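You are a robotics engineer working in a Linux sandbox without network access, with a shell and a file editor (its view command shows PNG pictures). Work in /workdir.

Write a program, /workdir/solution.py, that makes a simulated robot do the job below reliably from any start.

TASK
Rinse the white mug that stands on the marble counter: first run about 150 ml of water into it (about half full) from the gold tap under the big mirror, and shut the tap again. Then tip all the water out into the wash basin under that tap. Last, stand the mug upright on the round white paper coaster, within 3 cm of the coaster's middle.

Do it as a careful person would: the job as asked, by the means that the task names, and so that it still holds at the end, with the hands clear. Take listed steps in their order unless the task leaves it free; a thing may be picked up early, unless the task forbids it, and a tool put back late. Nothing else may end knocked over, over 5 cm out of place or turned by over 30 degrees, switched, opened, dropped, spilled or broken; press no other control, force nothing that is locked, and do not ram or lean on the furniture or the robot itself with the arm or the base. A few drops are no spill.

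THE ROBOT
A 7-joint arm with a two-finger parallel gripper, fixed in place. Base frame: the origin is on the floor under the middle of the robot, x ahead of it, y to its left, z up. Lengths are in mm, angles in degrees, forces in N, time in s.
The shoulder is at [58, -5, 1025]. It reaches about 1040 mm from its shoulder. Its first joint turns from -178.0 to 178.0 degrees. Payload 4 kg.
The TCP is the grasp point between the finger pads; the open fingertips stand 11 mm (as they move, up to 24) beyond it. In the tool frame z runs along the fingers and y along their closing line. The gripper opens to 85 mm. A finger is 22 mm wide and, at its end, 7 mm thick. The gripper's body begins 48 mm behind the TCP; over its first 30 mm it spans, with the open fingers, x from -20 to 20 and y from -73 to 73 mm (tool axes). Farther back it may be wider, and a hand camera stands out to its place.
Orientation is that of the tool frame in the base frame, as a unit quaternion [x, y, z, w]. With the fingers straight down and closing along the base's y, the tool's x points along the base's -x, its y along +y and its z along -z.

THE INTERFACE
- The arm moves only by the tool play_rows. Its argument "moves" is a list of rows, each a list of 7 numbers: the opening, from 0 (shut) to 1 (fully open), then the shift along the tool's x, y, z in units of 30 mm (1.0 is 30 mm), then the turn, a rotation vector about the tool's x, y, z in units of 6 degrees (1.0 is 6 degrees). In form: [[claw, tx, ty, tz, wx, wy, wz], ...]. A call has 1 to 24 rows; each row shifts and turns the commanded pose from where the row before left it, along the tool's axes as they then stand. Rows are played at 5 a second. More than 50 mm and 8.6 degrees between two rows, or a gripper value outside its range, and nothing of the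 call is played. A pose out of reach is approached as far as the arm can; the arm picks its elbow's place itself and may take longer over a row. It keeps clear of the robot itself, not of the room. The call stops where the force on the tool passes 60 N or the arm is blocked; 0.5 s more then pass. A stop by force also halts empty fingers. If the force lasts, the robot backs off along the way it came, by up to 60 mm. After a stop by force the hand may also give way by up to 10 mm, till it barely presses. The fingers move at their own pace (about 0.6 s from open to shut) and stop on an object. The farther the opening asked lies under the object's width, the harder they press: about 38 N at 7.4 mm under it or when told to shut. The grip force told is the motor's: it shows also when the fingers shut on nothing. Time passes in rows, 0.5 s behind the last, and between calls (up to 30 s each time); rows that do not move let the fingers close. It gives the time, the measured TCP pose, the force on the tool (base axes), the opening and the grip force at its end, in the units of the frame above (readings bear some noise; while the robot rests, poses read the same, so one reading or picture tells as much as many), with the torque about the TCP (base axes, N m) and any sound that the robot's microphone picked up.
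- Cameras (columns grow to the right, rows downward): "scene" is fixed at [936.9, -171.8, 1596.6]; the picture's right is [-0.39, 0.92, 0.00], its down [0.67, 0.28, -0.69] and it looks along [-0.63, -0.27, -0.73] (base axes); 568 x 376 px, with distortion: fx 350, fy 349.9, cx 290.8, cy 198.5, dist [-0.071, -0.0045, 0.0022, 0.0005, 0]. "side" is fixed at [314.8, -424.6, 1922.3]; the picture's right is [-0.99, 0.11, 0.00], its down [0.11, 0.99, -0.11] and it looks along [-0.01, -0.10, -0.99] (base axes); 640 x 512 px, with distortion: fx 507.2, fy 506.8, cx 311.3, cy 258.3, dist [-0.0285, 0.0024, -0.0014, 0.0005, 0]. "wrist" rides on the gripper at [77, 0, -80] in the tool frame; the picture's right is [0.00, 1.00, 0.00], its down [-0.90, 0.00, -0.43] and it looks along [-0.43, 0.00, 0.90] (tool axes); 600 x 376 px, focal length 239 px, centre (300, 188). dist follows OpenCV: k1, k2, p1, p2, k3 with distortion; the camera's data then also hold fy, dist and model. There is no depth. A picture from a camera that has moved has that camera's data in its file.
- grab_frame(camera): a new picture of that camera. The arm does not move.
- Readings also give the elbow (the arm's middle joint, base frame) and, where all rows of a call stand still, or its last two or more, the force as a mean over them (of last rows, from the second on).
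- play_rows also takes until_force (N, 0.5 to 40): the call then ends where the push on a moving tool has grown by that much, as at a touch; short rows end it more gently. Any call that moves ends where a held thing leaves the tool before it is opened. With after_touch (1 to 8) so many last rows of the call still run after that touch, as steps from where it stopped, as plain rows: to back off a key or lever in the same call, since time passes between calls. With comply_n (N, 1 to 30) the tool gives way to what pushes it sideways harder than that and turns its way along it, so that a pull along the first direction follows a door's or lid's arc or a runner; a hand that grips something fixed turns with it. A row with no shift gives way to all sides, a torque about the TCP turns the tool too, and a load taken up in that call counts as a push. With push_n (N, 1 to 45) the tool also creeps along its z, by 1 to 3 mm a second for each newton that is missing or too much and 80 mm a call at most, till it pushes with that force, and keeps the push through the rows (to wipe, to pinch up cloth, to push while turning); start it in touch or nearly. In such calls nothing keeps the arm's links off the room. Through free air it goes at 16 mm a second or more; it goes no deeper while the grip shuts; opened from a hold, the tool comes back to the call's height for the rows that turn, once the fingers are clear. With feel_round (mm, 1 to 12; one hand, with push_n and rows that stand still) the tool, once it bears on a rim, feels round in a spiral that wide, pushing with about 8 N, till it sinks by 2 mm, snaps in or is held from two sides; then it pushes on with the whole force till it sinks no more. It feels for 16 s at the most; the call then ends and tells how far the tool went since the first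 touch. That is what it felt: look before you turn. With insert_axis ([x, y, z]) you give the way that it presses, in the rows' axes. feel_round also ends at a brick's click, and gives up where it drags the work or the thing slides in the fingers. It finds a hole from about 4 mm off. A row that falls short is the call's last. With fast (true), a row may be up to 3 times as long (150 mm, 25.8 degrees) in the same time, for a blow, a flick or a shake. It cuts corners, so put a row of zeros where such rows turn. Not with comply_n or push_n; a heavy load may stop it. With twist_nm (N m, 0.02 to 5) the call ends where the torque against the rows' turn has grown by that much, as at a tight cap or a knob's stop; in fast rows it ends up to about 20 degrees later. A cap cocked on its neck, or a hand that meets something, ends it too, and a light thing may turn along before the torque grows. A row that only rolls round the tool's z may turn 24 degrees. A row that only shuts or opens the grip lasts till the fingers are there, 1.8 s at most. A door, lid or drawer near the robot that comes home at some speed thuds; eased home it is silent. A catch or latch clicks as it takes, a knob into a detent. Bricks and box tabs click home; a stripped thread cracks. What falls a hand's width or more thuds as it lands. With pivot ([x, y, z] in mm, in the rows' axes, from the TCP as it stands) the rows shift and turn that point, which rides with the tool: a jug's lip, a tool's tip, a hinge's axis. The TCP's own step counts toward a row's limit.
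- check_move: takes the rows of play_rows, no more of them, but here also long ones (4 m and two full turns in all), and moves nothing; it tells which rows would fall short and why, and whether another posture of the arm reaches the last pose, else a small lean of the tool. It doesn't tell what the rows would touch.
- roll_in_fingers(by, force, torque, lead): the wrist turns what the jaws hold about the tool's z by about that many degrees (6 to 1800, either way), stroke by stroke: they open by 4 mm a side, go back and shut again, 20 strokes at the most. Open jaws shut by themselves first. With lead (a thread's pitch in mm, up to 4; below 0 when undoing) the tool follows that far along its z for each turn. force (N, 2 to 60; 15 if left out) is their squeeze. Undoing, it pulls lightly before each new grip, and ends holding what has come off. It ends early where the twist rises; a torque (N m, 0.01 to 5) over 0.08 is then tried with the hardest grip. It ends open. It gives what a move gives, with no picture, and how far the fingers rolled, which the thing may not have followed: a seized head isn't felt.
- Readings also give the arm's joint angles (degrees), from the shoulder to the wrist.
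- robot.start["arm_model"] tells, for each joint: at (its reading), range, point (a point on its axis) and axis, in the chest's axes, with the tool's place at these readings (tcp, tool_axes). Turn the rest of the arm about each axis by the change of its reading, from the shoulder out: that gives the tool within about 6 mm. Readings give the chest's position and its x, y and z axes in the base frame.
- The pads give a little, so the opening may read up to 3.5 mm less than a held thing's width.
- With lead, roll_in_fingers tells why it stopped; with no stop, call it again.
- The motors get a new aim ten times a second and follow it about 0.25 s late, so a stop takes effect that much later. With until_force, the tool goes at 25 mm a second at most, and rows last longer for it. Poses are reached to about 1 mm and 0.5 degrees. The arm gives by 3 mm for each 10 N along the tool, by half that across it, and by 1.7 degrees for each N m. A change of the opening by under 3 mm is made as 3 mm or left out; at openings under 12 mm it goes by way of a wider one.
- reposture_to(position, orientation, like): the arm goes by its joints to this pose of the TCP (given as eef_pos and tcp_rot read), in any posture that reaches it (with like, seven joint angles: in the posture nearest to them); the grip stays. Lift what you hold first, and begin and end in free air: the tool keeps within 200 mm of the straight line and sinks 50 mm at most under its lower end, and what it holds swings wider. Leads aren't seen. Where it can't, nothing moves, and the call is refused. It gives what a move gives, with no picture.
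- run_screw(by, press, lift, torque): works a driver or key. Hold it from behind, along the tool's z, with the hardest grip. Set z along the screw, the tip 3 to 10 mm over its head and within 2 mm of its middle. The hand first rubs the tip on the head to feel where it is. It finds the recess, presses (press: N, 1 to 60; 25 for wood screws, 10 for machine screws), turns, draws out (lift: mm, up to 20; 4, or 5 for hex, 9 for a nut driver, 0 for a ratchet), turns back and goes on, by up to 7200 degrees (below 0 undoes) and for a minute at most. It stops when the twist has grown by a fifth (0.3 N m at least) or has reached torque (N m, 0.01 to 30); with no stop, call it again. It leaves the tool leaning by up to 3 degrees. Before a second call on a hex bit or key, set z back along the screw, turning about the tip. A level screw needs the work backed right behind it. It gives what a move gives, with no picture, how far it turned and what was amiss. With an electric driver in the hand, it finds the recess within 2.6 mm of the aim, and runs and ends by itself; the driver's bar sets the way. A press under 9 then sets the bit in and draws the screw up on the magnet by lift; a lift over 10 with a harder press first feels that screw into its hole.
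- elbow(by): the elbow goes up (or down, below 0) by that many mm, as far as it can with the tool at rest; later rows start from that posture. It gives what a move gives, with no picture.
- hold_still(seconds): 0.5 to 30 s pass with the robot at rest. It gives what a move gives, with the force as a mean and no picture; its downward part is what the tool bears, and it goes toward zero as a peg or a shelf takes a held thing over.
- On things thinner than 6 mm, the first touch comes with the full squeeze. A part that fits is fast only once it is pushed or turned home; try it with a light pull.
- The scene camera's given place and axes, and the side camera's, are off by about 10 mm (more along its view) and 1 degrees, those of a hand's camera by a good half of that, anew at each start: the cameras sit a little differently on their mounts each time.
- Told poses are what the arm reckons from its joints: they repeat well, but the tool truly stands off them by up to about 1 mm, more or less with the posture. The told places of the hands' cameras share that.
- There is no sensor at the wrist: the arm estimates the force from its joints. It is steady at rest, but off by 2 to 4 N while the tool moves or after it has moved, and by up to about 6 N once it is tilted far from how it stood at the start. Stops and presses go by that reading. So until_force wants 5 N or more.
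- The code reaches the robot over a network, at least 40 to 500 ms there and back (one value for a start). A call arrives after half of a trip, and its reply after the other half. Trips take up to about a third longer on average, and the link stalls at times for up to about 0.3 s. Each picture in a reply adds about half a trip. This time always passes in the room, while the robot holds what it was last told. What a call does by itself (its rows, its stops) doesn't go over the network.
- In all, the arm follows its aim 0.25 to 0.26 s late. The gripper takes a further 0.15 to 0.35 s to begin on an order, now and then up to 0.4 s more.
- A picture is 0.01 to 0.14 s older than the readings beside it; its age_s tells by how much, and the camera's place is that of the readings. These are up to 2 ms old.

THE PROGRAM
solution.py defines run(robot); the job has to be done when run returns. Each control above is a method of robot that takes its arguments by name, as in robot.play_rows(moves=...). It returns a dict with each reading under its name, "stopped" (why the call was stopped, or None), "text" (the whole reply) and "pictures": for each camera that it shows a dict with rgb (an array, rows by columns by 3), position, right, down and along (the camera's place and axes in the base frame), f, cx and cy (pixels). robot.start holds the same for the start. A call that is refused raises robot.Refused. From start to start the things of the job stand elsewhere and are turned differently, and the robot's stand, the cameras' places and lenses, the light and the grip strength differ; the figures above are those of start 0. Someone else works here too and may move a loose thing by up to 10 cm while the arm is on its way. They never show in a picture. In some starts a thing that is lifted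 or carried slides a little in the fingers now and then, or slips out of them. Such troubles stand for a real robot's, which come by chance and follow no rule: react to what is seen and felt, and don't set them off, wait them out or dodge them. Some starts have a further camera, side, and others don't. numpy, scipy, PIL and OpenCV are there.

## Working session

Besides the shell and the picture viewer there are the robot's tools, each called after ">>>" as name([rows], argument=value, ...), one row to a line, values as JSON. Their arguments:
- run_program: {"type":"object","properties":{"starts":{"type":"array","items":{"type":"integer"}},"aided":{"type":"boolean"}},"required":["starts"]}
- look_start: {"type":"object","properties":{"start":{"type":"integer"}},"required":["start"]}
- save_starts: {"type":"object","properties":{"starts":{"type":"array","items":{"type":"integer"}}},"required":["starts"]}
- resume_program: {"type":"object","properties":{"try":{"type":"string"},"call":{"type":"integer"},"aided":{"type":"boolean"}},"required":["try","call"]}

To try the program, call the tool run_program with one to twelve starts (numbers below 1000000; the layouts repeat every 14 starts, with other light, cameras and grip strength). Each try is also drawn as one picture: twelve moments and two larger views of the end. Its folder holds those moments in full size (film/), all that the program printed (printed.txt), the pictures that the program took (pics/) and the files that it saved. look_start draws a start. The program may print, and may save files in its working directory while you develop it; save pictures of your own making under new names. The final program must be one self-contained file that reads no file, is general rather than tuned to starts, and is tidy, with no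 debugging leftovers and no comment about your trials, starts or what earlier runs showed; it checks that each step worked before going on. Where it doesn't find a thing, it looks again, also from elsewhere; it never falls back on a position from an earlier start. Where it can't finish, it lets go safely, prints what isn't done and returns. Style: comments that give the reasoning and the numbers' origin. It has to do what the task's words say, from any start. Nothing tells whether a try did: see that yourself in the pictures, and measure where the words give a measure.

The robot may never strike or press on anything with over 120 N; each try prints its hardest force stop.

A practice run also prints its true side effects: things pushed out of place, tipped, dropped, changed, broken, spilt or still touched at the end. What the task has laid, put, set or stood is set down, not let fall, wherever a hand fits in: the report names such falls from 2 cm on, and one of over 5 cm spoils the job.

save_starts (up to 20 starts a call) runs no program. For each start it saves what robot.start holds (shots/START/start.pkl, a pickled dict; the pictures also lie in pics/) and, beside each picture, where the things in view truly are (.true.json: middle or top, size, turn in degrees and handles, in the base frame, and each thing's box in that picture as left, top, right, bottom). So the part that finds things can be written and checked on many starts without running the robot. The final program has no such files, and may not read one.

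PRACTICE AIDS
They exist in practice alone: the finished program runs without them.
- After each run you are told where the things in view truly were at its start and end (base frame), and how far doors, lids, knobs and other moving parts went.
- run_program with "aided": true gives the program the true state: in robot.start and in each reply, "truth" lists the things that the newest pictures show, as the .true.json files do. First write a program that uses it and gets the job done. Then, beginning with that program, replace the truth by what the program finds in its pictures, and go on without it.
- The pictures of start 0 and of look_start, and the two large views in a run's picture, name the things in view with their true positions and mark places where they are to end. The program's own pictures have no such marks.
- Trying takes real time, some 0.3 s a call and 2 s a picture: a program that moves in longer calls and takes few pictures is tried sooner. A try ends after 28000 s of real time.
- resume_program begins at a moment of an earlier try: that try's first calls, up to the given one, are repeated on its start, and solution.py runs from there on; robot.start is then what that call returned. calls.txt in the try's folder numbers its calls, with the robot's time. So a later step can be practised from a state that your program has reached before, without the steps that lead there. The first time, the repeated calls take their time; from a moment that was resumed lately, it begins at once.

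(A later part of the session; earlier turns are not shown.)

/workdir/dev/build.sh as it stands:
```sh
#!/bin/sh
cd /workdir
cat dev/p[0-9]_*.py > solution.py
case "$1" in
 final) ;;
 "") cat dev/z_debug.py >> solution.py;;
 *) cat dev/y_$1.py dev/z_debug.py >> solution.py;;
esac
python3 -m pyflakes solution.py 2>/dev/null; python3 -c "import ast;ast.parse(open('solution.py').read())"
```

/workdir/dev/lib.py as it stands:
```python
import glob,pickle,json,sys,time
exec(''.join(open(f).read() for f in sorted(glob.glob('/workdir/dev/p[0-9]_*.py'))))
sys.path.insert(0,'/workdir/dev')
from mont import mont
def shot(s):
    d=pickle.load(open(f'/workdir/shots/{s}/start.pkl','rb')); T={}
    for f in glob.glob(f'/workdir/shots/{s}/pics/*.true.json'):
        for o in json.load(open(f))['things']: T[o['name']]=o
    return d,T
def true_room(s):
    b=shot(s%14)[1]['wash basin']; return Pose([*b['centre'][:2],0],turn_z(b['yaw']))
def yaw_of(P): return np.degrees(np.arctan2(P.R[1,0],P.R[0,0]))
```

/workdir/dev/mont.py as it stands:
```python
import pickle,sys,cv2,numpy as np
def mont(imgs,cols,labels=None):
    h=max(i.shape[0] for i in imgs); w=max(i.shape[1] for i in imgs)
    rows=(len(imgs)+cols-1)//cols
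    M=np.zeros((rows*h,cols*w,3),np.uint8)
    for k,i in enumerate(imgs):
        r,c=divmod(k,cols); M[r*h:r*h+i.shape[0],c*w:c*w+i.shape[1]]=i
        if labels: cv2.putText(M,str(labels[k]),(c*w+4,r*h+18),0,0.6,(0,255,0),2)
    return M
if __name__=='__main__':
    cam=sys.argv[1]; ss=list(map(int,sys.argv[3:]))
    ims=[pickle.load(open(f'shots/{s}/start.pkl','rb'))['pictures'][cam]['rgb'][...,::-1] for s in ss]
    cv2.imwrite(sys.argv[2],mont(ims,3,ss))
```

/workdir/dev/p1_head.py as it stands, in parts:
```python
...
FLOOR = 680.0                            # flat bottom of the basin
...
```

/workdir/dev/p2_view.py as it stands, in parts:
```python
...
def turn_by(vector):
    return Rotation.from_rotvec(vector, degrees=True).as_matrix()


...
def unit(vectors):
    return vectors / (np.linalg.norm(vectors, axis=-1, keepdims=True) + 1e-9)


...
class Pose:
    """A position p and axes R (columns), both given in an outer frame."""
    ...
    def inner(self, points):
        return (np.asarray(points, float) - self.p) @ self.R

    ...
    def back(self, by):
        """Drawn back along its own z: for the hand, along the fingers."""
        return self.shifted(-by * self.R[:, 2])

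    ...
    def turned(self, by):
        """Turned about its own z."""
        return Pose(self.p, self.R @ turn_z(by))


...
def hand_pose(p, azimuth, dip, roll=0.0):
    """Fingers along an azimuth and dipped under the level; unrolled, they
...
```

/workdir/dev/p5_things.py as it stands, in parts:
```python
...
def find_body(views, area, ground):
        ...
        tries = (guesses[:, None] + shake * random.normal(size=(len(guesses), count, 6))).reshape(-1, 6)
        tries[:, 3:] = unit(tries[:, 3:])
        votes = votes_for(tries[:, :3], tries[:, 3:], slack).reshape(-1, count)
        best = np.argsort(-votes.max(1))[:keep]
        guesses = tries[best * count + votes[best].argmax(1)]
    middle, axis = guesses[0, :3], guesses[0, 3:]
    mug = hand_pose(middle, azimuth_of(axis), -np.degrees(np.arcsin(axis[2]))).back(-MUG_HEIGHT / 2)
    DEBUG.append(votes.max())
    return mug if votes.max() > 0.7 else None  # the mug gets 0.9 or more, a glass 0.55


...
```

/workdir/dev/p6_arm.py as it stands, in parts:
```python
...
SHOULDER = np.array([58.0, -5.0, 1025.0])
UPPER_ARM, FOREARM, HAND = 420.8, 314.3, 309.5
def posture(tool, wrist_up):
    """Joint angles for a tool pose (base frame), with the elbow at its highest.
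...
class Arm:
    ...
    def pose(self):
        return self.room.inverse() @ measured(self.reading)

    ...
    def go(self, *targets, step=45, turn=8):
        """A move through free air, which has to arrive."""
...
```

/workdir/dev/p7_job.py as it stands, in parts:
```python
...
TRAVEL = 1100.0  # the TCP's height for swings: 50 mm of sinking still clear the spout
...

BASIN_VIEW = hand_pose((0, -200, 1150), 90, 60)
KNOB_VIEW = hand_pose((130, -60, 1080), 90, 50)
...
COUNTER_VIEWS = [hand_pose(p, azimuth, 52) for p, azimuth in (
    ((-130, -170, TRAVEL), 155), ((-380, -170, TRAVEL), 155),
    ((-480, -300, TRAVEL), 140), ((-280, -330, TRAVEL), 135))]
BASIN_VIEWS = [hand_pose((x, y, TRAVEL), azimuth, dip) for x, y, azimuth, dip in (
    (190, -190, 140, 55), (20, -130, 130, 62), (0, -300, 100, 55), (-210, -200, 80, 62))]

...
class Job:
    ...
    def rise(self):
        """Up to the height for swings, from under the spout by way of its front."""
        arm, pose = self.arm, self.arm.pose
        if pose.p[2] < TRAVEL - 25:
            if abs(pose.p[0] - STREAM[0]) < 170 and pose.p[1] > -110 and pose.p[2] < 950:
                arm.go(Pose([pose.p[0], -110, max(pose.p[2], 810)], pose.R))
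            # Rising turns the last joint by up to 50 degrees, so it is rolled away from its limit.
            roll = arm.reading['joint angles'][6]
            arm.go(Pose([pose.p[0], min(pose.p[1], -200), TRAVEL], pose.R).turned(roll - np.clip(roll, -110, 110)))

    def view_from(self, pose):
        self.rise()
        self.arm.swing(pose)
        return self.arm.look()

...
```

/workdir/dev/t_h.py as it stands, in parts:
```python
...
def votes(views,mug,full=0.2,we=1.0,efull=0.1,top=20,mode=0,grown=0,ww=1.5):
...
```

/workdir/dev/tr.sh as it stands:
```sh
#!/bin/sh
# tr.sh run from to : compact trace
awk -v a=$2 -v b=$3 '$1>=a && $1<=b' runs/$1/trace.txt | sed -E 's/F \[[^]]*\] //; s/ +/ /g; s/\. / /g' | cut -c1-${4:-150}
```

View /workdir/view/a.png

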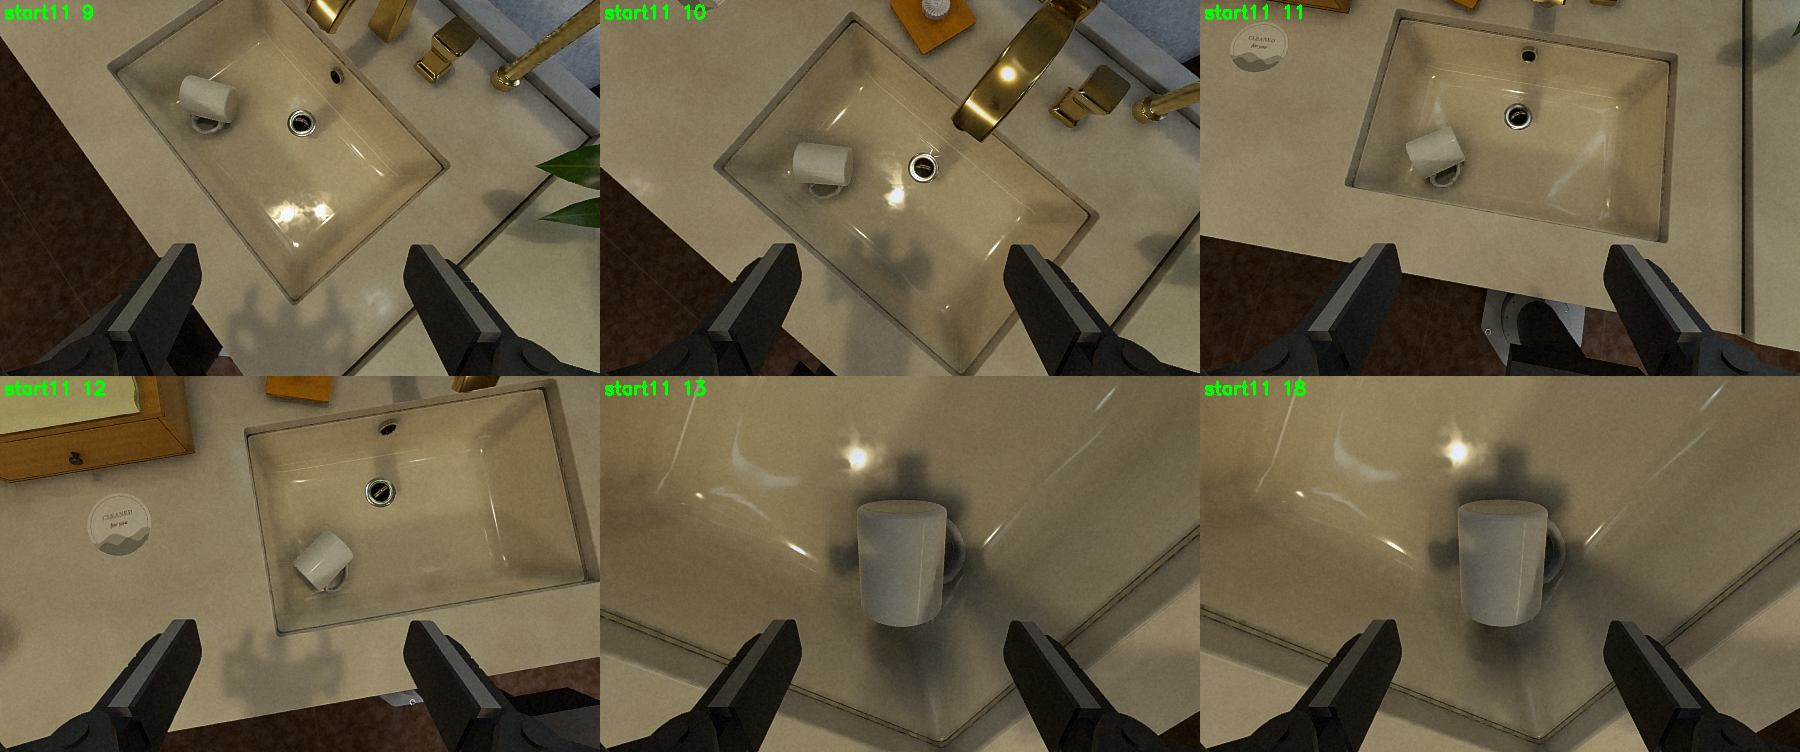

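```bash
cd /workdir/dev; python3 - <<'E'
s=open('p5_things.py').read()
s=s.replace("""    return mug if votes.max() > 0.7 else None  # the mug gets 0.9 or more, a glass 0.55""","""    # The mug gets 0.65 to 1.2, the bare basin up to 0.4, and a glass on the counter 0.55.
    return mug if votes.max() > (0.5 if ground == FLOOR else 0.63) else None""")
open('p5_things.py','w').write(s)
s=open('p7_job.py').read()
s=s.replace("BASIN_VIEW = hand_pose((0, -200, 1150), 90, 60)","# All views keep the wrist 200 mm or more ahead of the shoulder; nearer, the arm has to lean back.\nBASIN_VIEW = hand_pose((0, -165, 1150), 90, 65)")
s=s.replace("""((-480, -300, TRAVEL), 140), ((-280, -330, TRAVEL), 135))]""","""((-480, -300, TRAVEL), 140), ((-330, -290, TRAVEL), 170))]""")
s=s.replace("""(0, -300, 100, 55), (-210, -200, 80, 62))]""","""(-110, -20, 115, 62), (-210, -170, 80, 62))]""")
s=s.replace("""            # Rising turns the last joint by up to 50 degrees, so it is rolled away from its limit.
            roll = arm.reading['joint angles'][6]
            arm.go(Pose([pose.p[0], min(pose.p[1], -200), TRAVEL], pose.R).turned(roll - np.clip(roll, -110, 110)))
""","""            # Rising turns the last joint by up to 50 degrees, so it is rolled away from its limit.
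            roll = arm.reading['joint angles'][6]
            top = Pose([pose.p[0], min(pose.p[1], -200), TRAVEL], pose.R).turned(roll - np.clip(roll, -110, 110))
            # It also bends the wrist; fingers that point back at the robot are turned outward for that.
            outward = np.cross(top.R[:, 2], unit(top.p - arm.room.inner(SHOULDER)))
            tops = [Pose(top.p, turn_by(by * outward) @ top.R) for by in (0, 15, 30, 45)]
            arm.go(min(tops, key=lambda top: max(posture(arm.room @ top, False)[5], 105)))
""")
open('p7_job.py','w').write(s)
E
python3 - <<'E'
from lib import *
for name,V in [('BV',[BASIN_VIEW]),('B',BASIN_VIEWS),('C',COUNTER_VIEWS)]:
    for v in V:
        Q=np.array([posture(true_room(s)@v,False) for s in range(14)]); D=[np.hypot(*((true_room(s)@v).back(HAND).p-SHOULDER)[:2]) for s in range(14)]
        print(name,v.p,'dist %.0f..%.0f'%(min(D),max(D)),'j2 %.0f j4 %.0f..%.0f j6 %.0f..%.0f'%(Q[:,1].min(),Q[:,3].min(),Q[:,3].max(),Q[:,5].min(),Q[:,5].max()))
room=true_room(4); top=hand_pose([-103,-200,1100],8,57)
o=np.cross(top.R[:,2],unit(top.p-room.inner(SHOULDER)))
for by in (0,15,30,45): print(np.round(posture(room@Pose(top.p,turn_by(by*o)@top.R),False)))
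E
```

```text
BV [   0. -165. 1150.] dist 232..430 j2 -11 j4 74..103 j6 63..70
B [ 190. -190. 1100.] dist 272..497 j2 -4 j4 73..111 j6 61..95
B [  20. -130. 1100.] dist 327..439 j2 3 j4 82..100 j6 51..74
B [-110.  -20. 1100.] dist 365..580 j2 8 j4 47..95 j6 52..66
B [-210. -170. 1100.] dist 247..572 j2 -8 j4 49..111 j6 57..83
C [-130. -170. 1100.] dist 290..452 j2 -1 j4 83..110 j6 42..78
C [-380. -170. 1100.] dist 293..593 j2 -1 j4 48..109 j6 41..55
C [-480. -300. 1100.] dist 242..615 j2 -8 j4 40..116 j6 35..61
C [-330. -290. 1100.] dist 205..496 j2 -13 j4 74..120 j6 42..66
[ -43.   63.    0.    0.   36.  133. -108.]
[ -40.   40.    0.   46.   31.  101. -124.]
[ -38.   29.    0.   68.   35.   80. -132.]
[ -36.   20.    0.   87.   45.   61. -142.]
```

```bash
cd /workdir; dev/build.sh drop
```

```text
(no output)
```

>>> run_program(starts=[4,8,11,2,15,21], aided=true)

```text
start 4: the program ran to its end; ended at 784 s after 260 calls; force stops 0; side effects: none; picture: runs/018_start4/film.png
truly, at the start (base frame, mm): mug middle [726.0, -500.0, 867.0], turned 180.0 degrees; wash basin middle [271.0, -674.0, 601.0], turned -180.0 degrees; right coaster top [608.0, -643.0, 820.0], turned 1.0 degrees
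truly, at the end (base frame, mm): mug middle [309.0, -550.0, 727.0], turned 168.0 degrees; wash basin middle [271.0, -674.0, 601.0], turned -180.0 degrees; right coaster top [608.0, -643.0, 820.0], turned 1.0 degrees; basin tap knob middle [160.0, -848.0, 879.0], turned to 0.0 degrees (shut 0.0, open 90.0)
truly, parts that move: basin tap knob turns from 0 (shut) to 90 (open) degrees: 0 at the start, 0 to 0 on the way, 0 at the end; bamboo box drawer slides from 0 (shut) to 150 (open) mm: 0 at the start, 0 to 0 on the way, 0 at the end; wash basin stopper turns from 0 (shut) to 90 (open) degrees: 90 at the start, 90 to 90 on the way, 90 at the end
DROP pour
recovered 300.6
DROP pour
recovered 536.4
DROP edge
recovered 770.2
t 783.8

start 8: the program ran to its end; ended at 541 s after 215 calls; force stops 0; side effects: none; picture: runs/018_start8/film.png
truly, at the start (base frame, mm): mug middle [531.0, 231.0, 867.0], turned -90.0 degrees; wash basin middle [574.0, -79.0, 601.0], turned -90.0 degrees; right coaster top [442.0, 464.0, 820.0], turned 22.0 degrees; basin tap knob middle [748.0, -190.0, 879.0], turned to 0.0 degrees (shut 0.0, open 90.0)
truly, at the end (base frame, mm): mug middle [445.0, -39.0, 727.0], turned -118.0 degrees; wash basin middle [574.0, -79.0, 601.0], turned -90.0 degrees; right coaster top [442.0, 464.0, 820.0], turned 22.0 degrees; basin tap knob middle [748.0, -190.0, 879.0], turned to 0.0 degrees (shut 0.0, open 90.0)
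truly, parts that move: basin tap knob turns from 0 (shut) to 90 (open) degrees: 0 at the start, 0 to 0 on the way, 0 at the end; bamboo box drawer slides from 0 (shut) to 150 (open) mm: 0 at the start, 0 to 0 on the way, 0 at the end; wash basin stopper turns from 0 (shut) to 90 (open) degrees: 90 at the start, 90 to 90 on the way, 90 at the end; top supply drawer slides from 0 (shut) to 360 (open) mm: 0 at the start, 0 to 0 on the way, 0 at the end; left cleaning cupboard door turns from 0 (shut) to 100 (open) degrees: 0 at the start, 0 to 0 on the way, 0 at the end; right cleaning cupboard door turns from 0 (shut) to 100 (open) degrees: 0 at the start, 0 to 0 on the way, 0 at the end
DROP pour
recovered 232.6
DROP edge
recovered 411.3
DROP pour
recovered 529.1
t 540.5

start 11: the program ran to its end; ended at 582 s after 207 calls; force stops 0; side effects: none; picture: runs/018_start11/film.png
truly, at the start (base frame, mm): mug middle [668.0, -293.0, 867.0], turned 180.0 degrees; wash basin middle [221.0, -624.0, 601.0], turned -180.0 degrees; right coaster top [691.0, -579.0, 820.0], turned -156.0 degrees
truly, at the end (base frame, mm): mug middle [259.0, -502.0, 727.0], turned 168.0 degrees; wash basin middle [221.0, -624.0, 601.0], turned -180.0 degrees; right coaster top [691.0, -579.0, 820.0], turned -156.0 degrees; basin tap knob middle [110.0, -798.0, 879.0], turned to 0.0 degrees (shut 0.0, open 90.0)
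truly, parts that move: basin tap knob turns from 0 (shut) to 90 (open) degrees: 0 at the start, 0 to 0 on the way, 0 at the end; bamboo box drawer slides from 0 (shut) to 150 (open) mm: 0 at the start, 0 to 0 on the way, 0 at the end; wash basin stopper turns from 0 (shut) to 90 (open) degrees: 90 at the start, 87.7 to 90 on the way, 87.7 at the end
DROP pour
Trying again, as the mug is not where it was.
recovered 250.6
DROP fill
recovered 361.0
DROP pour
recovered 571.3
t 582.4

start 2: the program ran to its end; ended at 504 s after 193 calls; force stops 0; side effects: none; picture: runs/018_start2/film.png
truly, at the start (base frame, mm): mug middle [515.0, 567.0, 867.0], turned -90.0 degrees; wash basin middle [674.0, 221.0, 601.0], turned -90.0 degrees; right coaster top [595.0, 692.0, 820.0], turned -127.0 degrees
truly, at the end (base frame, mm): mug middle [545.0, 262.0, 727.0], turned -117.0 degrees; wash basin middle [674.0, 221.0, 601.0], turned -90.0 degrees; right coaster top [595.0, 692.0, 820.0], turned -127.0 degrees; basin tap knob middle [848.0, 110.0, 879.0], turned to 0.0 degrees (shut 0.0, open 90.0)
truly, parts that move: bamboo box drawer slides from 0 (shut) to 150 (open) mm: 0 at the start, 0 to 0 on the way, 0 at the end; basin tap knob turns from 0 (shut) to 90 (open) degrees: 0 at the start, 0 to 0 on the way, 0 at the end; wash basin stopper turns from 0 (shut) to 90 (open) degrees: 90 at the start, 90 to 90 on the way, 90 at the end; left cleaning cupboard door turns from 0 (shut) to 100 (open) degrees: 0 at the start, 0 to 0 on the way, 0 at the end; top narrow drawer slides from 0 (shut) to 360 (open) mm: 0 at the start, 0 to 0 on the way, 0 at the end; right cleaning cupboard door turns from 0 (shut) to 100 (open) degrees: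 0 at the start, 0 to 0 on the way, 0 at the end
DROP pour
recovered 176.0
DROP fill
recovered 382.5
DROP fill
recovered 493.3
t 504.1

start 15: the program ran to its end; ended at 78 s after 27 calls; force stops 0; side effects: mug was dropped, not set down; mug was let fall 6 cm into its place; picture: runs/018_start15/film.png
truly, at the start (base frame, mm): mug middle [679.0, 126.0, 867.0], turned -135.0 degrees; wash basin middle [350.0, -462.0, 601.0], turned -135.0 degrees; right coaster top [602.0, -156.0, 820.0], turned -152.0 degrees; soap dish middle [563.0, -463.0, 826.0], turned -152.0 degrees; guest soap middle [570.0, -468.0, 835.0], turned -105.0 degrees; basin tap knob middle [395.0, -663.0, 879.0], turned to 0.0 degrees (shut 0.0, open 90.0); wash basin stopper middle [338.0, -444.0, 679.0], turned to 90.0 degrees (shut 0.0, open 90.0); paper coaster middle [602.0, -156.0, 820.0], turned -173.0 degrees
truly, at the end (base frame, mm): mug middle [694.0, 134.0, 867.0], turned -129.0 degrees; wash basin middle [350.0, -462.0, 601.0], turned -135.0 degrees; right coaster top [602.0, -156.0, 820.0], turned -152.0 degrees; drinking glass middle [776.0, 225.0, 864.0], turned -135.0 degrees; paper coaster middle [602.0, -156.0, 820.0], turned -173.0 degrees; drinking glass middle [932.0, 211.0, 864.0], turned -135.0 degrees; polishing cloth middle [787.0, -232.0, 919.0], its own corners [[928.0, -221.0, 921.0], [777.0, -374.0, 921.0], [770.0, -374.0, 918.0], [969.0, -231.0, 918.0]], 54% lying open; bamboo box drawer middle [782.0, -210.0, 853.0], slid to 0.0 (shut 0.0, open 150.0)
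truly, parts that move: basin tap knob turns from 0 (shut) to 90 (open) degrees: 0 at the start, 0 to 0 on the way, 0 at the end; wash basin stopper turns from 0 (shut) to 90 (open) degrees: 90 at the start, 90 to 90 on the way, 90 at the end; bamboo box drawer slides from 0 (shut) to 150 (open) mm: 0 at the start, 0 to 0 on the way, 0 at the end; top supply drawer slides from 0 (shut) to 360 (open) mm: 0 at the start, 0 to 0 on the way, 0 at the end
DROP edge
FAILED the mug slipped out of the fingers
t 78.2

start 21: the program ran to its end; ended at 158 s after 52 calls; force stops 0; side effects: none; picture: runs/018_start21/film.png
truly, at the start (base frame, mm): mug middle [840.0, -237.0, 867.0], turned 180.0 degrees; wash basin middle [321.0, -574.0, 601.0], turned -180.0 degrees; right coaster top [754.0, -412.0, 820.0], turned 166.0 degrees
truly, at the end (base frame, mm): mug middle [359.0, -455.0, 727.0], turned -174.0 degrees; wash basin middle [321.0, -574.0, 601.0], turned -180.0 degrees; right coaster top [754.0, -412.0, 820.0], turned 166.0 degrees; basin tap knob middle [210.0, -748.0, 879.0], turned to 0.0 degrees (shut 0.0, open 90.0)
truly, parts that move: basin tap knob turns from 0 (shut) to 90 (open) degrees: 0 at the start, 0 to 0 on the way, 0 at the end; bamboo box drawer slides from 0 (shut) to 150 (open) mm: 0 at the start, 0 to 0 on the way, 0 at the end; wash basin stopper turns from 0 (shut) to 90 (open) degrees: 90 at the start, 90 to 90 on the way, 90 at the end; top supply drawer slides from 0 (shut) to 360 (open) mm: 0 at the start, 0 to 0 on the way, 0 at the end
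DROP pour
Trying again, as the mug is not where it was.
FAILED stopped in row 21: the arm was blocked (upper arm on something outside); the commanded pose is now the measured one
t 157.7
```

```bash
cd /workdir; sh dev/tr.sh 018_start21 40 160 170 | grep -v "^[0-9.]* > \|TRUE"
```

```text
43.6 repos 0 [-462.1 -381.4 1100 ] az150 w 85.1 0.1 q [-10, 33, -3, 68, -153, -39, 144] 
44.8 play_ 3 [-461.9 -380.9 1055.5] az150 w 85.1 0.0 q [-11, 35, -4, 73, -147, -33, 137] 
44.8 find_mug #4 [-537.9 -336.5 915 ] 
44.8 find_handle #4 3.000 True ERR [0.9 0.1 0.5] axis 0 handle 3
46.5 play_ 4 [-463.3 -366.2 969 ] az158 w 85.1 0.1 q [-17, 40, -5, 82, -147, -16, 144] 
46.5 find_mug #5 None 
46.5 ! take the mug is not where it was
48.8 play_ 7 [-463.4 -366.6 1100.6] az158 w 85.1 0.2 q [-22, 34, -15, 68, -154, -36, 122] 
64.9 repos 0 [-130 -170 1100.2] az155 w 85.1 0.1 q [-57, 12, -1, 94, 152, -43, -133] 
67.5 repos 0 [-380.5 -170.2 1100.5] az155 w 85.1 0.0 q [-29, 37, 12, 56, 161, -51, -162] 
86.0 repos 0 [-479.7 -299.8 1099.9] az140 w 85.1 0.1 q [-17, 46, -7, 41, -155, -61, 147] 
106.2 repos 0 [-330 -290 1099.8] az170 w 85.1 0.1 q [-28, 23, 6, 79, 156, -44, -144] 
106.2 find_body #9 [-469.5 -305.3 914.9] az-84 votes 1.08 ERR [1.3 0.2 0.4] axis 1 handle 85
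113.5 play_ 5 [-393.6 -349.1 1056.1] az150 w 85.1 0.1 q [11, 30, 40, 88, 156, -25, -175] 
113.5 find_mug #10 [-469.5 -305.6 915 ] 
113.5 find_handle #10 3.000 True ERR [1.3 0.6 0.5] axis 0 handle 2
114.6 elbow 0 [-393.6 -349.1 1056.1] az150 w 85.1 0.1 q [11, 30, 40, 88, 156, -25, -175] 
116.1 play_ 4 [-394.6 -336.2 969.2] az158 w 85.1 0.0 q [-9, 33, 15, 95, 144, -9, -151] 
116.1 find_mug #11 [-469.6 -305.5 915 ] 
117.5 play_ 3 [-421 -325.2 940.1] az158 w 85.1 0.1 q [-11, 38, 12, 91, 142, -8, -149] 
117.5 find_mug #12 [-469.8 -305.4 915 ] 
121.1 play_ 8 [-466.6 -306.5 890.9] az158 w 85.1 0.1 q [-13, 48, 11, 82, 140, -8, -147] 
121.1 find_held_rim #13 [-469 -305.6 915.9] 
123.0 play_ 1 [-466.8 -306.7 891 ] az158 w 77.5 28.7 q [-13, 48, 11, 81, 139, -8, -146] 
124.6 play_ 5 [-466.7 -306.6 925.9] az158 w 77.5 29.0 q [-10, 45, 17, 80, 139, -14, -148] 
124.6 held-nominal (f,s,u) [ 0.3 -0.1 -0 ] w 77.5
124.6 held-nominal (f,s,u) [ 0.3 -0.1 -0 ] w 77.5
129.3 play_ 21 [ -56.9 -131.4 825.3] az160 w 77.1 27.3 q [-108, 56, -53, 118, 153, 7, -91] 
129.3 find_held_rim #14 [ -58.5 -129.8 847.6] 
129.3 held-nominal (f,s,u) [-1 -0.9 -1.7] w 77.1
130.8 elbow 0 [ -57.1 -131.3 825.5] az160 w 77.1 27.7 q [-107, 56, -52, 118, 158, 7, -96] 
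135.6 play_ 24 [ -53.9 -126 829.8] az159 w 77.1 28.2 q [-129, 108, -88, 122, 129, 33, -163] stopped in row 21: the arm was blocked (upper arm on something outside); the c
136.9 elbow 0 [ -54.4 -126.3 829.8] az160 w 77.1 27.7 q [-128, 102, -82, 122, 137, 27, -175] 
142.3 play_ 24 [ -54.2 -121.9 787.7] az160 w 77.1 27.7 q [-109, 64, -54, 116, 150, 10, -82] 
143.3 play_ 2 [ -54.2 -121.9 787.8] az160 w 77.1 27.9 q [-109, 64, -54, 116, 150, 10, -82] 
145.0 elbow 0 [ -54.2 -121.9 787.8] az160 w 77.1 27.6 q [-107, 62, -50, 116, 168, 9, -101] 
146.1 play_ 3 [ -54.2 -121.9 787.7] az160 w 77.1 27.5 q [-107, 62, -50, 116, 168, 9, -101] 
146.1 find_held_rim #15 [ -56.1 -120.6 810 ] 
146.1 held-nominal (f,s,u) [-0.7 -0.5 -1.7] w 77.1
147.3 elbow 0 [ -54.2 -121.9 787.8] az160 w 77.1 27.5 q [-107, 62, -50, 116, 168, 9, -101] 
148.6 play_ 4 [ -53.9 -121.6 764.5] az160 w 77.1 27.9 q [-107, 66, -50, 116, 168, 11, -99] 
150.1 play_ 2 [ -53.7 -121.7 753.9] az160 w 77.1 27.2 q [-107, 68, -49, 116, 168, 12, -98] stopped in row 2: the force on the tool changed by as much as was asked; the co
151.2 play_ 1 [ -53.7 -121.6 754.1] az160 w 85.1 0.0 q [-107, 68, -49, 116, 168, 12, -98] 
152.4 elbow 0 [ -53.8 -121.8 753.9] az160 w 85.1 0.0 q [-106, 67, -48, 116, 174, 12, -104] 
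154.4 play_ 7 [ 19.9 -148.9 830.9] az160 w 85.1 0.0 q [-121, 56, -55, 124, 162, 3, -92] 
154.4 find_water #15 0.000 
155.3 elbow 0 [ 19.8 -148.8 831 ] az160 w 85.1 0.1 q [-121, 56, -55, 124, 162, 3, -92] 
157.7 play_ 9 [ 19.3 -200.8 1098.9] az160 w 85.1 0.1 q [-148, 10, -73, 111, 140, -47, -99] 
```

```bash
cd /workdir; sh dev/tr.sh 018_start15 50 80 200; grep -E "!|REFUSED" runs/018_start*/trace.txt | cut -c1-140 | head -20
```

```text
50.5 repos 0 [-584.9 -213.9 1099.8] az160 w 85.3 0.1 q [4, 9, 2, 104, 145, -30, -132] 
52.0 play_ 3 [-584.9 -213.3 1055.9] az160 w 85.3 0.1 q [1, 12, -1, 109, 135, -23, -121] 
52.0 TRUE #4 mug [-668 -182.7 914.5] h-0 tilt 0
52.0 find_mug #4 [-667.1 -182.9 915 ] 
52.0 find_handle #4 3.000 True ERR [ 0.9 -0.1 0.5] axis 0 handle 3
54.8 play_ 4 [-592.3 -212.7 968.7] az158 w 85.3 0.1 q [-24, 25, -36, 116, 111, 1, -91] 
54.8 TRUE #5 mug [-668 -182.7 914.5] h-0 tilt 0
54.8 find_mug #5 [-667.1 -182.6 915 ] 
56.6 elbow 0 [-592.5 -212.8 969 ] az158 w 85.3 0.2 q [-24, 25, -36, 116, 111, 1, -91] 
58.0 play_ 3 [-618.2 -202.5 940.5] az158 w 85.3 0.1 q [-26, 34, -44, 114, 114, 10, -91] 
58.0 TRUE #6 mug [-668 -182.7 914.5] h-0 tilt 0
58.0 find_mug #6 [-666.9 -182.3 915 ] 
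62.3 play_ 7 [-664 -183.2 890.8] az158 w 85.3 0.1 q [-22, 46, -45, 107, 121, 16, -93] 
62.3 TRUE #7 mug [-668 -182.7 914.5] h-0 tilt 0
62.3 find_held_rim #7 [-666.5 -182.9 915.8] 
64.8 play_ 1 [-664.3 -183.6 891 ] az158 w 78.0 35.4 q [-22, 46, -45, 107, 121, 17, -93] 
67.3 elbow 0 [-664.4 -183.7 891 ] az158 w 78.0 35.8 q [-14, 40, -30, 108, 149, 9, -127] 
69.1 play_ 5 [-664.9 -183.8 926.4] az158 w 78.0 35.5 q [-10, 35, -25, 106, 144, 2, -126] 
69.1 held-nominal (f,s,u) [-0.1 -0.2 -0 ] w 78.0
70.3 elbow 0 [-664.9 -183.8 926.2] az158 w 78.0 36.1 q [-10, 35, -25, 106, 144, 2, -126] 
72.5 play_ 22 [-598.4 -184.7 995.6] az160 w 0.0 26.9 q [-23, 23, -30, 110, 145, -10, -123] stopped in row 6: the held thing left the tool; the commanded pose is now the measured one 
74.4 play_ 1 [-598.5 -184.6 995.9] az160 w 85.3 0.1 q [-23, 23, -30, 110, 145, -10, -124] 
74.4 > park 
76.4 elbow 0 [-598.7 -184.6 996 ] az160 w 85.3 0.1 q [-13, 21, -17, 110, 125, -13, -105] 
78.2 play_ 5 [-598.2 -199.6 1100.1] az160 w 85.3 0.0 q [0, 11, -1, 101, 146, -30, -119] 
runs/018_start11/trace.txt:43.6 ! take the mug is not where it was
runs/018_start21/trace.txt:46.5 ! take the mug is not where it was
runs/018_start8/trace.txt:381.0 REFUSED reposture_to it found no way there; nothing moved
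runs/018_start8/trace.txt:469.2 REFUSED reposture_to it found no way there; nothing moved
```

View /workdir/runs/018_start21/film.png

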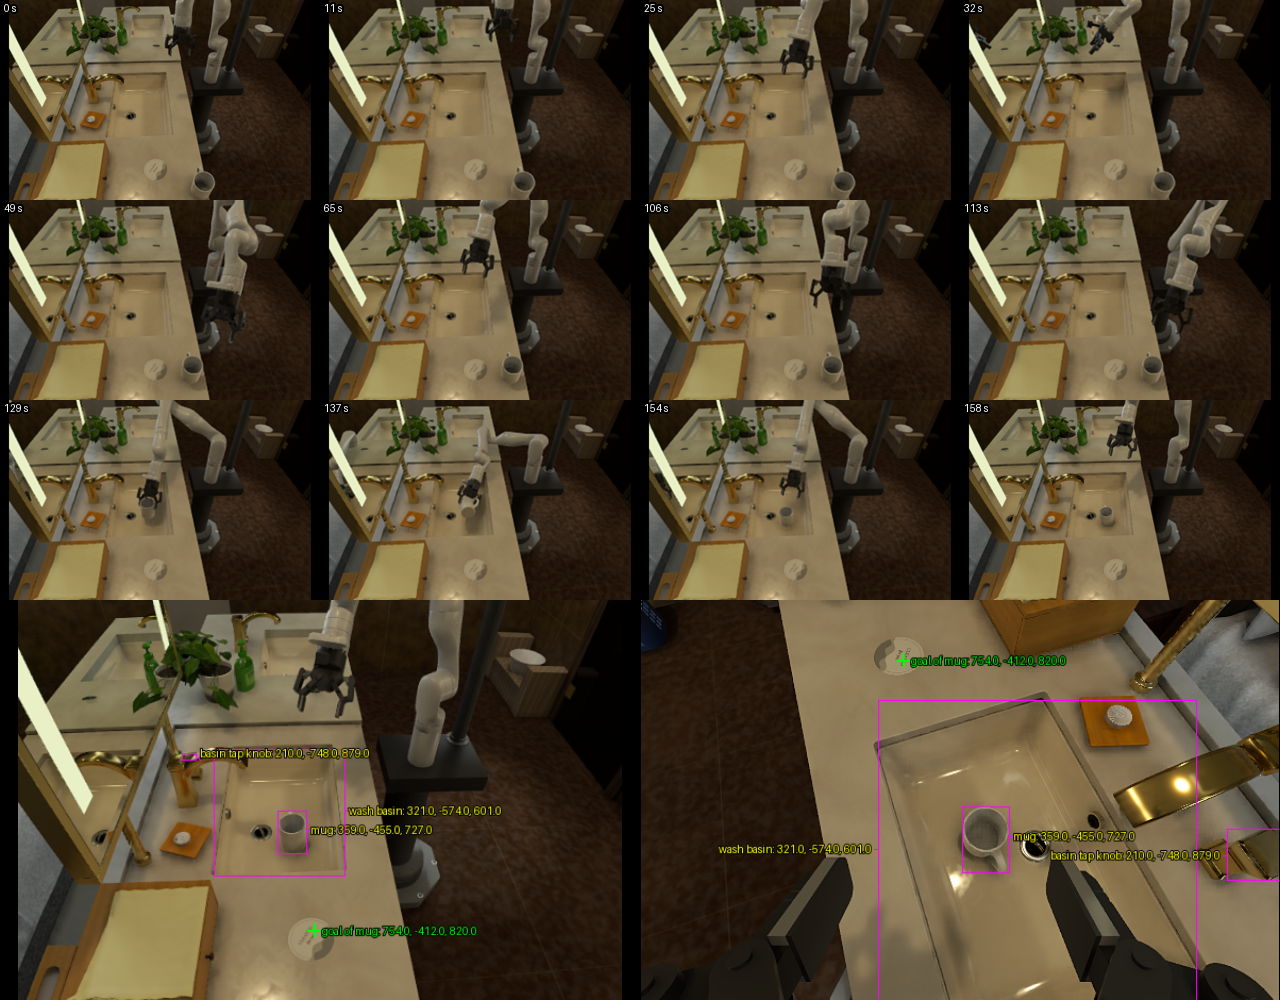

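```bash
cd /workdir; cat > dev/t_q.py <<'E'
import re,sys,glob,numpy as np
for f in sorted(sum([glob.glob(f'/workdir/runs/{a}*/trace.txt') for a in sys.argv[1:]],[])):
    rows=[]
    for l in open(f):
        m=re.search(r'^(\S+) (\w+) +\d+ \[ *(\S+) +(\S+) +([-\d.]+) *\].* q \[([^\]]*)\]',l)
        if m: rows.append([float(m[1]),float(m[3]),float(m[4]),float(m[5])]+[float(x) for x in m[6].split(',')])
    A=np.array(rows); i=np.argmax(abs(A[:,5])); j=np.argmax(abs(A[:,6]))
    print(f.split('/')[-2],'max j2 %.0f at t%.0f %s'%(A[i,5],A[i,0],A[i,1:4].round().astype(int)),'max j3 %.0f at t%.0f %s j6 %.0f'%(A[j,6],A[j,0],A[j,1:4].round().astype(int),A[j,9]))
E
python3 dev/t_q.py 012 013 016 018; for r in 017_start1 017_start6; do tail -12 runs/$r/trace.txt | sed -E 's/F \[[^]]*\] //; s/ +/ /g' | cut -c1-170 | grep -v "> "; done
```

```text
012_start0 max j2 69 at t103 [ 90 -26 800] max j3 -79 at t51 [ 119 -110 1100] j6 41
012_start12 max j2 51 at t46 [121 -70 980] max j3 -81 at t49 [ 121 -110 1100] j6 47
013_start1 max j2 -81 at t275 [-130 -170 1101] max j3 -43 at t79 [-616 -200  941] j6 7
013_start10 max j2 69 at t83 [ 14   0 799] max j3 -43 at t260 [-308 -207  916] j6 -2
013_start11 max j2 80 at t77 [ 15   0 797] max j3 -48 at t77 [ 15   0 797] j6 -36
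013_start13 max j2 78 at t88 [ 15   0 801] max j3 -47 at t88 [ 15   0 801] j6 -36
013_start2 max j2 80 at t76 [ 15   0 798] max j3 -51 at t94 [ -52 -122  761] j6 3
013_start3 max j2 83 at t80 [ 15   0 797] max j3 -57 at t82 [ 15   0 798] j6 -21
013_start4 max j2 80 at t107 [ 13   1 798] max j3 -45 at t107 [ 13   1 798] j6 -37
013_start5 max j2 79 at t84 [ 15   0 799] max j3 -41 at t84 [ 15   0 799] j6 -44
013_start6 max j2 80 at t78 [ 16   0 798] max j3 -44 at t78 [ 16   0 798] j6 -43
013_start7 max j2 70 at t171 [ -58 -130  827] max j3 -71 at t198 [-269 -219 1100] j6 36
013_start8 max j2 70 at t83 [ 88 -26 799] max j3 -112 at t198 [-385 -190 1101] j6 41
013_start9 max j2 77 at t84 [ 14   2 799] max j3 -37 at t84 [ 14   2 799] j6 -42
016_start0 max j2 82 at t92 [ 96 -30 798] max j3 -74 at t92 [ 96 -30 798] j6 47
016_start12 max j2 66 at t154 [ 91 -27 803] max j3 -51 at t83 [-415 -261  940] j6 12
016_start3 max j2 67 at t91 [ 87 -27 798] max j3 55 at t68 [-329 -372 1056] j6 -17
016_start7 max j2 69 at t187 [ -57 -131  828] max j3 38 at t144 [ 130  -60 1080] j6 29
018_start11 max j2 75 at t430 [-155    5  725] max j3 -47 at t120 [ -57 -132  826] j6 -10
018_start15 max j2 46 at t62 [-664 -183  891] max j3 -45 at t62 [-664 -183  891] j6 16
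018_start2 max j2 73 at t298 [ -58 -122  792] max j3 53 at t298 [ -58 -122  792] j6 69
018_start21 max j2 108 at t136 [ -54 -126  830] max j3 -88 at t136 [ -54 -126  830] j6 33
018_start4 max j2 74 at t202 [ -60 -122  792] max j3 47 at t202 [ -60 -122  792] j6 72
018_start8 max j2 -72 at t386 [  28 -151 1099] max j3 174 at t401 [  13 -170  828] j6 47
423.0 play_ 3 [ -51.9 -121.4 787.4] az160 w 79.2 26.5 q [-86, 50, -3, 109, 127, -54, -26] 
423.0 TRUE #41 mug [ -55.4 -120.1 810.5] h-6 tilt 0
423.0 find_held_rim #41 [ -53.9 -119.6 810.9] 
423.0 held-nominal (f,s,u) [-0.5 -1.1 -0.5] w 79.2
425.2 play_ 4 [ -52.9 -121.4 764. ] az160 w 79.2 26.8 q [-87, 53, -4, 109, 127, -51, -24] 
426.9 play_ 2 [ -52.5 -120.8 752. ] az160 w 79.2 26.7 q [-87, 54, -4, 108, 126, -50, -23] stopped in row 2: the force on the tool changed by as much as was asked; the com
428.1 play_ 1 [ -53.2 -121.8 752.4] az160 w 85.2 0.0 q [-87, 54, -4, 108, 126, -50, -22] 
430.4 play_ 7 [ 18.9 -148.8 830.1] az160 w 85.2 0.0 q [-92, 46, 2, 103, 135, -66, -29] 
430.4 find_water #41 0.000 
433.1 play_ 9 [ 17. -200.5 1100.7] az160 w 85.2 0.0 q [-94, 18, 6, 91, 143, -98, -52] 
430.2 play_ 3 [ -52.6 -120.2 786.4] az160 w 78.3 22.0 q [-94, 53, -8, 100, 104, -37, -42] 
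430.2 TRUE #45 mug [ -55.8 -118.9 810.5] h-39 tilt 0
430.2 find_held_rim #45 [ -54.6 -119.9 811.6] 
430.2 held-nominal (f,s,u) [-1. 0.3 1.2] w 78.3
431.8 play_ 4 [ -53.1 -120.5 761.7] az160 w 78.3 21.7 q [-95, 56, -9, 99, 101, -36, -38] 
433.3 play_ 2 [ -53.5 -119.9 751.2] az160 w 78.3 21.8 q [-95, 57, -9, 99, 100, -36, -36] stopped in row 2: the force on the tool changed by as much as was asked; the comm
434.5 play_ 1 [ -53.5 -119.8 751.4] az160 w 85.1 0.0 q [-95, 57, -9, 99, 100, -36, -36] 
436.5 play_ 7 [ 19.2 -146.8 829.2] az160 w 85.1 0.1 q [-100, 46, -3, 104, 110, -45, -43] 
436.5 find_water #45 0.000 
438.9 play_ 9 [ 18. -200.8 1100.2] az160 w 85.1 0.1 q [-96, 15, 4, 96, 130, -69, -81] 
```

```bash
cd /workdir; sh dev/tr.sh 016_start7 60 221 120 | grep -E "play_|elbow|repos" | awk '{print}' | cut -c1-110 | sed -E 's/ w [0-9. ]+q/ q/' | head -70; cat dev/kin.py | head -40
```

```text
73.0 repos 0 [-462.6 -380.6 1099.6] az150 q [-10, 33, -2, 68, -154, -39, 144] 
74.4 play_ 3 [-462.6 -381.1 1055.5] az150 q [-11, 35, -4, 73, -148, -33, 138] 
76.4 play_ 4 [-462.9 -366.4 968.9] az158 q [-17, 39, -6, 82, -146, -17, 143] 
78.1 play_ 3 [-489.4 -355.3 939.9] az158 q [-17, 45, -6, 77, -145, -16, 142] 
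82.0 play_ 7 [-535.2 -337 891.1] az158 q [-18, 55, -7, 66, -146, -17, 145] 
84.2 play_ 1 [-535.1 -337.1 891.6] az158 q [-18, 54, -6, 66, -146, -17, 145] 
86.0 play_ 5 [-535 -336.5 926.6] az158 q [-20, 52, -12, 64, -142, -22, 145] 
91.6 play_ 24 [ 10.2 -141.2 796 ] az160 q [-85, 45, -3, 123, -105, 39, 165] 
94.1 play_ 9 [ 98 -30.2 797.5] az160 q [-93, 50, 4, 102, -78, 48, 141] 
96.4 play_ 6 [ 88.9 -26.1 798.3] az160 q [-106, 63, -6, 101, -88, 62, 163] 
98.1 play_ 5 [ 15.9 0.6 798.2] az160 q [-99, 64, -8, 97, -95, 57, 161] 
108.4 play_ 5 [ 88.6 -26 798.2] az160 q [-106, 63, -5, 101, -88, 63, 162] 
110.3 play_ 6 [ 97.9 -29.6 797.5] az160 q [-93, 50, 4, 102, -78, 48, 141] 
113.4 play_ 12 [ -52.5 -120.5 785.6] az160 q [-79, 48, -6, 117, -110, 34, 162] 
114.7 play_ 3 [ -52.3 -121.4 785.2] az160 q [-79, 48, -6, 117, -110, 34, 162] 
116.5 play_ 4 [ -52.3 -120.6 762.9] az160 q [-78, 51, -5, 116, -114, 36, 166] 
118.2 play_ 2 [ -52.5 -120.5 752 ] az160 q [-76, 53, -2, 116, -115, 39, 167] stopped in row 2: the
119.5 play_ 1 [ -52.6 -120.4 752.2] az160 q [-76, 53, -2, 116, -115, 39, 167] 
121.5 play_ 7 [ 20.6 -147.2 829.1] az160 q [-86, 40, -1, 125, -98, 40, 158] 
124.8 play_ 9 [ 19 -199.8 1100 ] az160 q [-81, 2, 2, 112, -51, 55, 42] 
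127.6 repos 0 [ 129.6 -59.7 1079.9] az109 q [-73, 6, 6, 108, -14, 28, 19] 
130.1 play_ 9 [121.1 144.8 917.5] az109 q [-84, 42, -2, 84, -22, 16, 31] 
132.6 play_ 5 [111.9 171.8 883.2] az109 q [-83, 48, -2, 78, -22, 15, 31] 
134.1 play_ 1 [111.5 171.7 883.6] az109 q [-83, 48, -2, 79, -22, 15, 31] 
137.7 play_ 9 [111 171.7 883.6] az91 q [-63, 49, 24, 79, -26, 17, 6] stopped in row 9: the torque 
139.2 play_ 1 [110.5 171.7 883.5] az91 q [-63, 49, 24, 79, -26, 17, 6] 
140.8 elbow 0 [110.5 171.7 883.4] az91 q [-66, 48, 17, 79, -11, 16, -7] 
143.5 play_ 10 [ 129.8 -60.1 1079.8] az91 q [-36, 7, 38, 107, 13, 29, -27] 
144.8 play_ 1 [ 129.8 -60.1 1079.9] az91 q [-36, 7, 38, 107, 13, 29, -27] 
150.6 repos 0 [ 120 -69.5 1100 ] az140 q [-95, 10, 5, 110, 111, -50, -77] 
152.3 play_ 5 [120.7 -70.3 979.9] az140 q [-98, 23, 1, 122, 90, -45, -46] 
154.5 play_ 6 [ 121.1 -200.3 1099.2] az140 q [-100, -7, 5, 128, 113, -53, -74] 
158.3 repos 0 [-129.8 -169.5 1099.6] az155 q [-58, 12, -2, 95, 152, -43, -134] 
161.8 repos 0 [ 27.7 -149.8 1100 ] az160 q [-82, 8, 5, 105, 129, -58, -89] 
163.9 play_ 7 [ 27.6 -150.4 916.1] az160 q [-89, 26, -4, 122, 102, -39, -47] 
166.0 play_ 4 [ 19.1 -149.9 829.3] az158 q [-85, 39, -1, 126, 77, -39, -21] 
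167.6 play_ 3 [ -7 -139.3 800.5] az158 q [-81, 44, -2, 124, 70, -38, -16] 
171.5 play_ 7 [ -53.4 -120.7 751.5] az158 q [-75, 53, -2, 118, 60, -38, -11] 
173.7 play_ 1 [ -52.9 -120.4 751.5] az158 q [-75, 53, -2, 118, 60, -38, -11] 
175.4 play_ 5 [ -52.1 -120.5 786.9] az158 q [-76, 47, -4, 118, 66, -35, -17] 
176.9 play_ 4 [ -56.9 -131.4 826.7] az160 q [-78, 42, -7, 119, 74, -32, -26] 
180.1 play_ 11 [ -57.1 -130.8 827.9] az160 q [-87, 44, -17, 119, 70, -28, -78] 
185.6 play_ 24 [ -56.8 -130.6 827.9] az160 q [-108, 65, -35, 123, 60, -41, -127] 
187.3 play_ 5 [ -56.9 -131 827.9] az160 q [-110, 69, -36, 122, 61, -43, -133] 
192.5 elbow 0 [ -57 -131.3 827.6] az160 q [-88, 60, -5, 123, 63, -69, -150] 
198.0 play_ 24 [ -56.5 -131.7 828.2] az160 q [-58, 42, 22, 120, 75, -50, -34] 
199.7 elbow 0 [ -56.7 -131.5 827.9] az160 q [-62, 42, 16, 119, 75, -46, -32] 
203.6 play_ 16 [-244.2 -230.3 927.1] az160 q [-39, 29, 5, 112, 76, -18, -60] 
205.4 play_ 4 [-290.4 -211.9 926.8] az160 q [-38, 34, 4, 103, 88, -16, -75] 
208.1 play_ 8 [-432.3 -159.6 926.8] az160 q [-24, 50, 23, 71, 116, -28, -118] 
209.9 elbow 0 [-432.2 -159.5 927.1] az160 q [-28, 49, 14, 70, 126, -24, -124] 
211.4 play_ 4 [-432.8 -159.6 904 ] az160 q [-29, 51, 12, 72, 124, -22, -120] 
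213.1 play_ 2 [-432 -160 891.8] az160 q [-30, 52, 9, 72, 124, -20, -119] stopped in row 2: the for
214.4 play_ 1 [-432.5 -160.1 892.2] az160 q [-30, 52, 9, 72, 124, -20, -119] 
216.5 play_ 7 [-359.7 -186.5 970.3] az160 q [-32, 37, 9, 86, 125, -21, -118] 
218.2 play_ 5 [-272.4 -218 967.1] az160 q [-44, 28, -5, 104, 112, -13, -96] 
220.4 play_ 5 [-272.1 -217.1 1100.8] az160 q [-27, 19, 19, 91, 139, -34, -130] 
from lib import *
_m=shot(0)[0]['arm_model']
def fk(q):
    T=UNMOVED; pts=[]
    for i in range(7):
        p=np.array(_m['point'][i]); pts.append(T.outer(p)); R=turn_by(np.array(_m['axis'][i])*(q[i]-_m['at'][i]))
        T=T@Pose(p-R@p,R)
    P=T@Pose(_m['tcp'],np.array(_m['tool_axes']).T)
    return P.shifted([0,0,1024.8]),np.array(pts)+[0,0,1024.8]
EXTRA=np.array([(-2000,2000,150,400,0,2500)])
def gap(P):
    pts=P.outer(HAND_POINTS); S=np.vstack([SOLIDS,EXTRA])
    o=np.maximum(S[:,0::2]-pts[:,None],pts[:,None]-S[:,1::2])
    return (np.linalg.norm(np.maximum(o,0),axis=2)+np.minimum(o.max(2),0)).min()
def swing_gap(room,qa,qb):
    I=room.inverse(); Ps=[I@fk(q)[0] for q in np.linspace(qa,qb,40)]
    return min(gap(P) for P in Ps), min(P.outer(HAND_POINTS)[:,2].min() for P in Ps), max(P.outer(HAND_POINTS)[:,1].max() for P in Ps), min(P.p[2] for P in Ps)
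```

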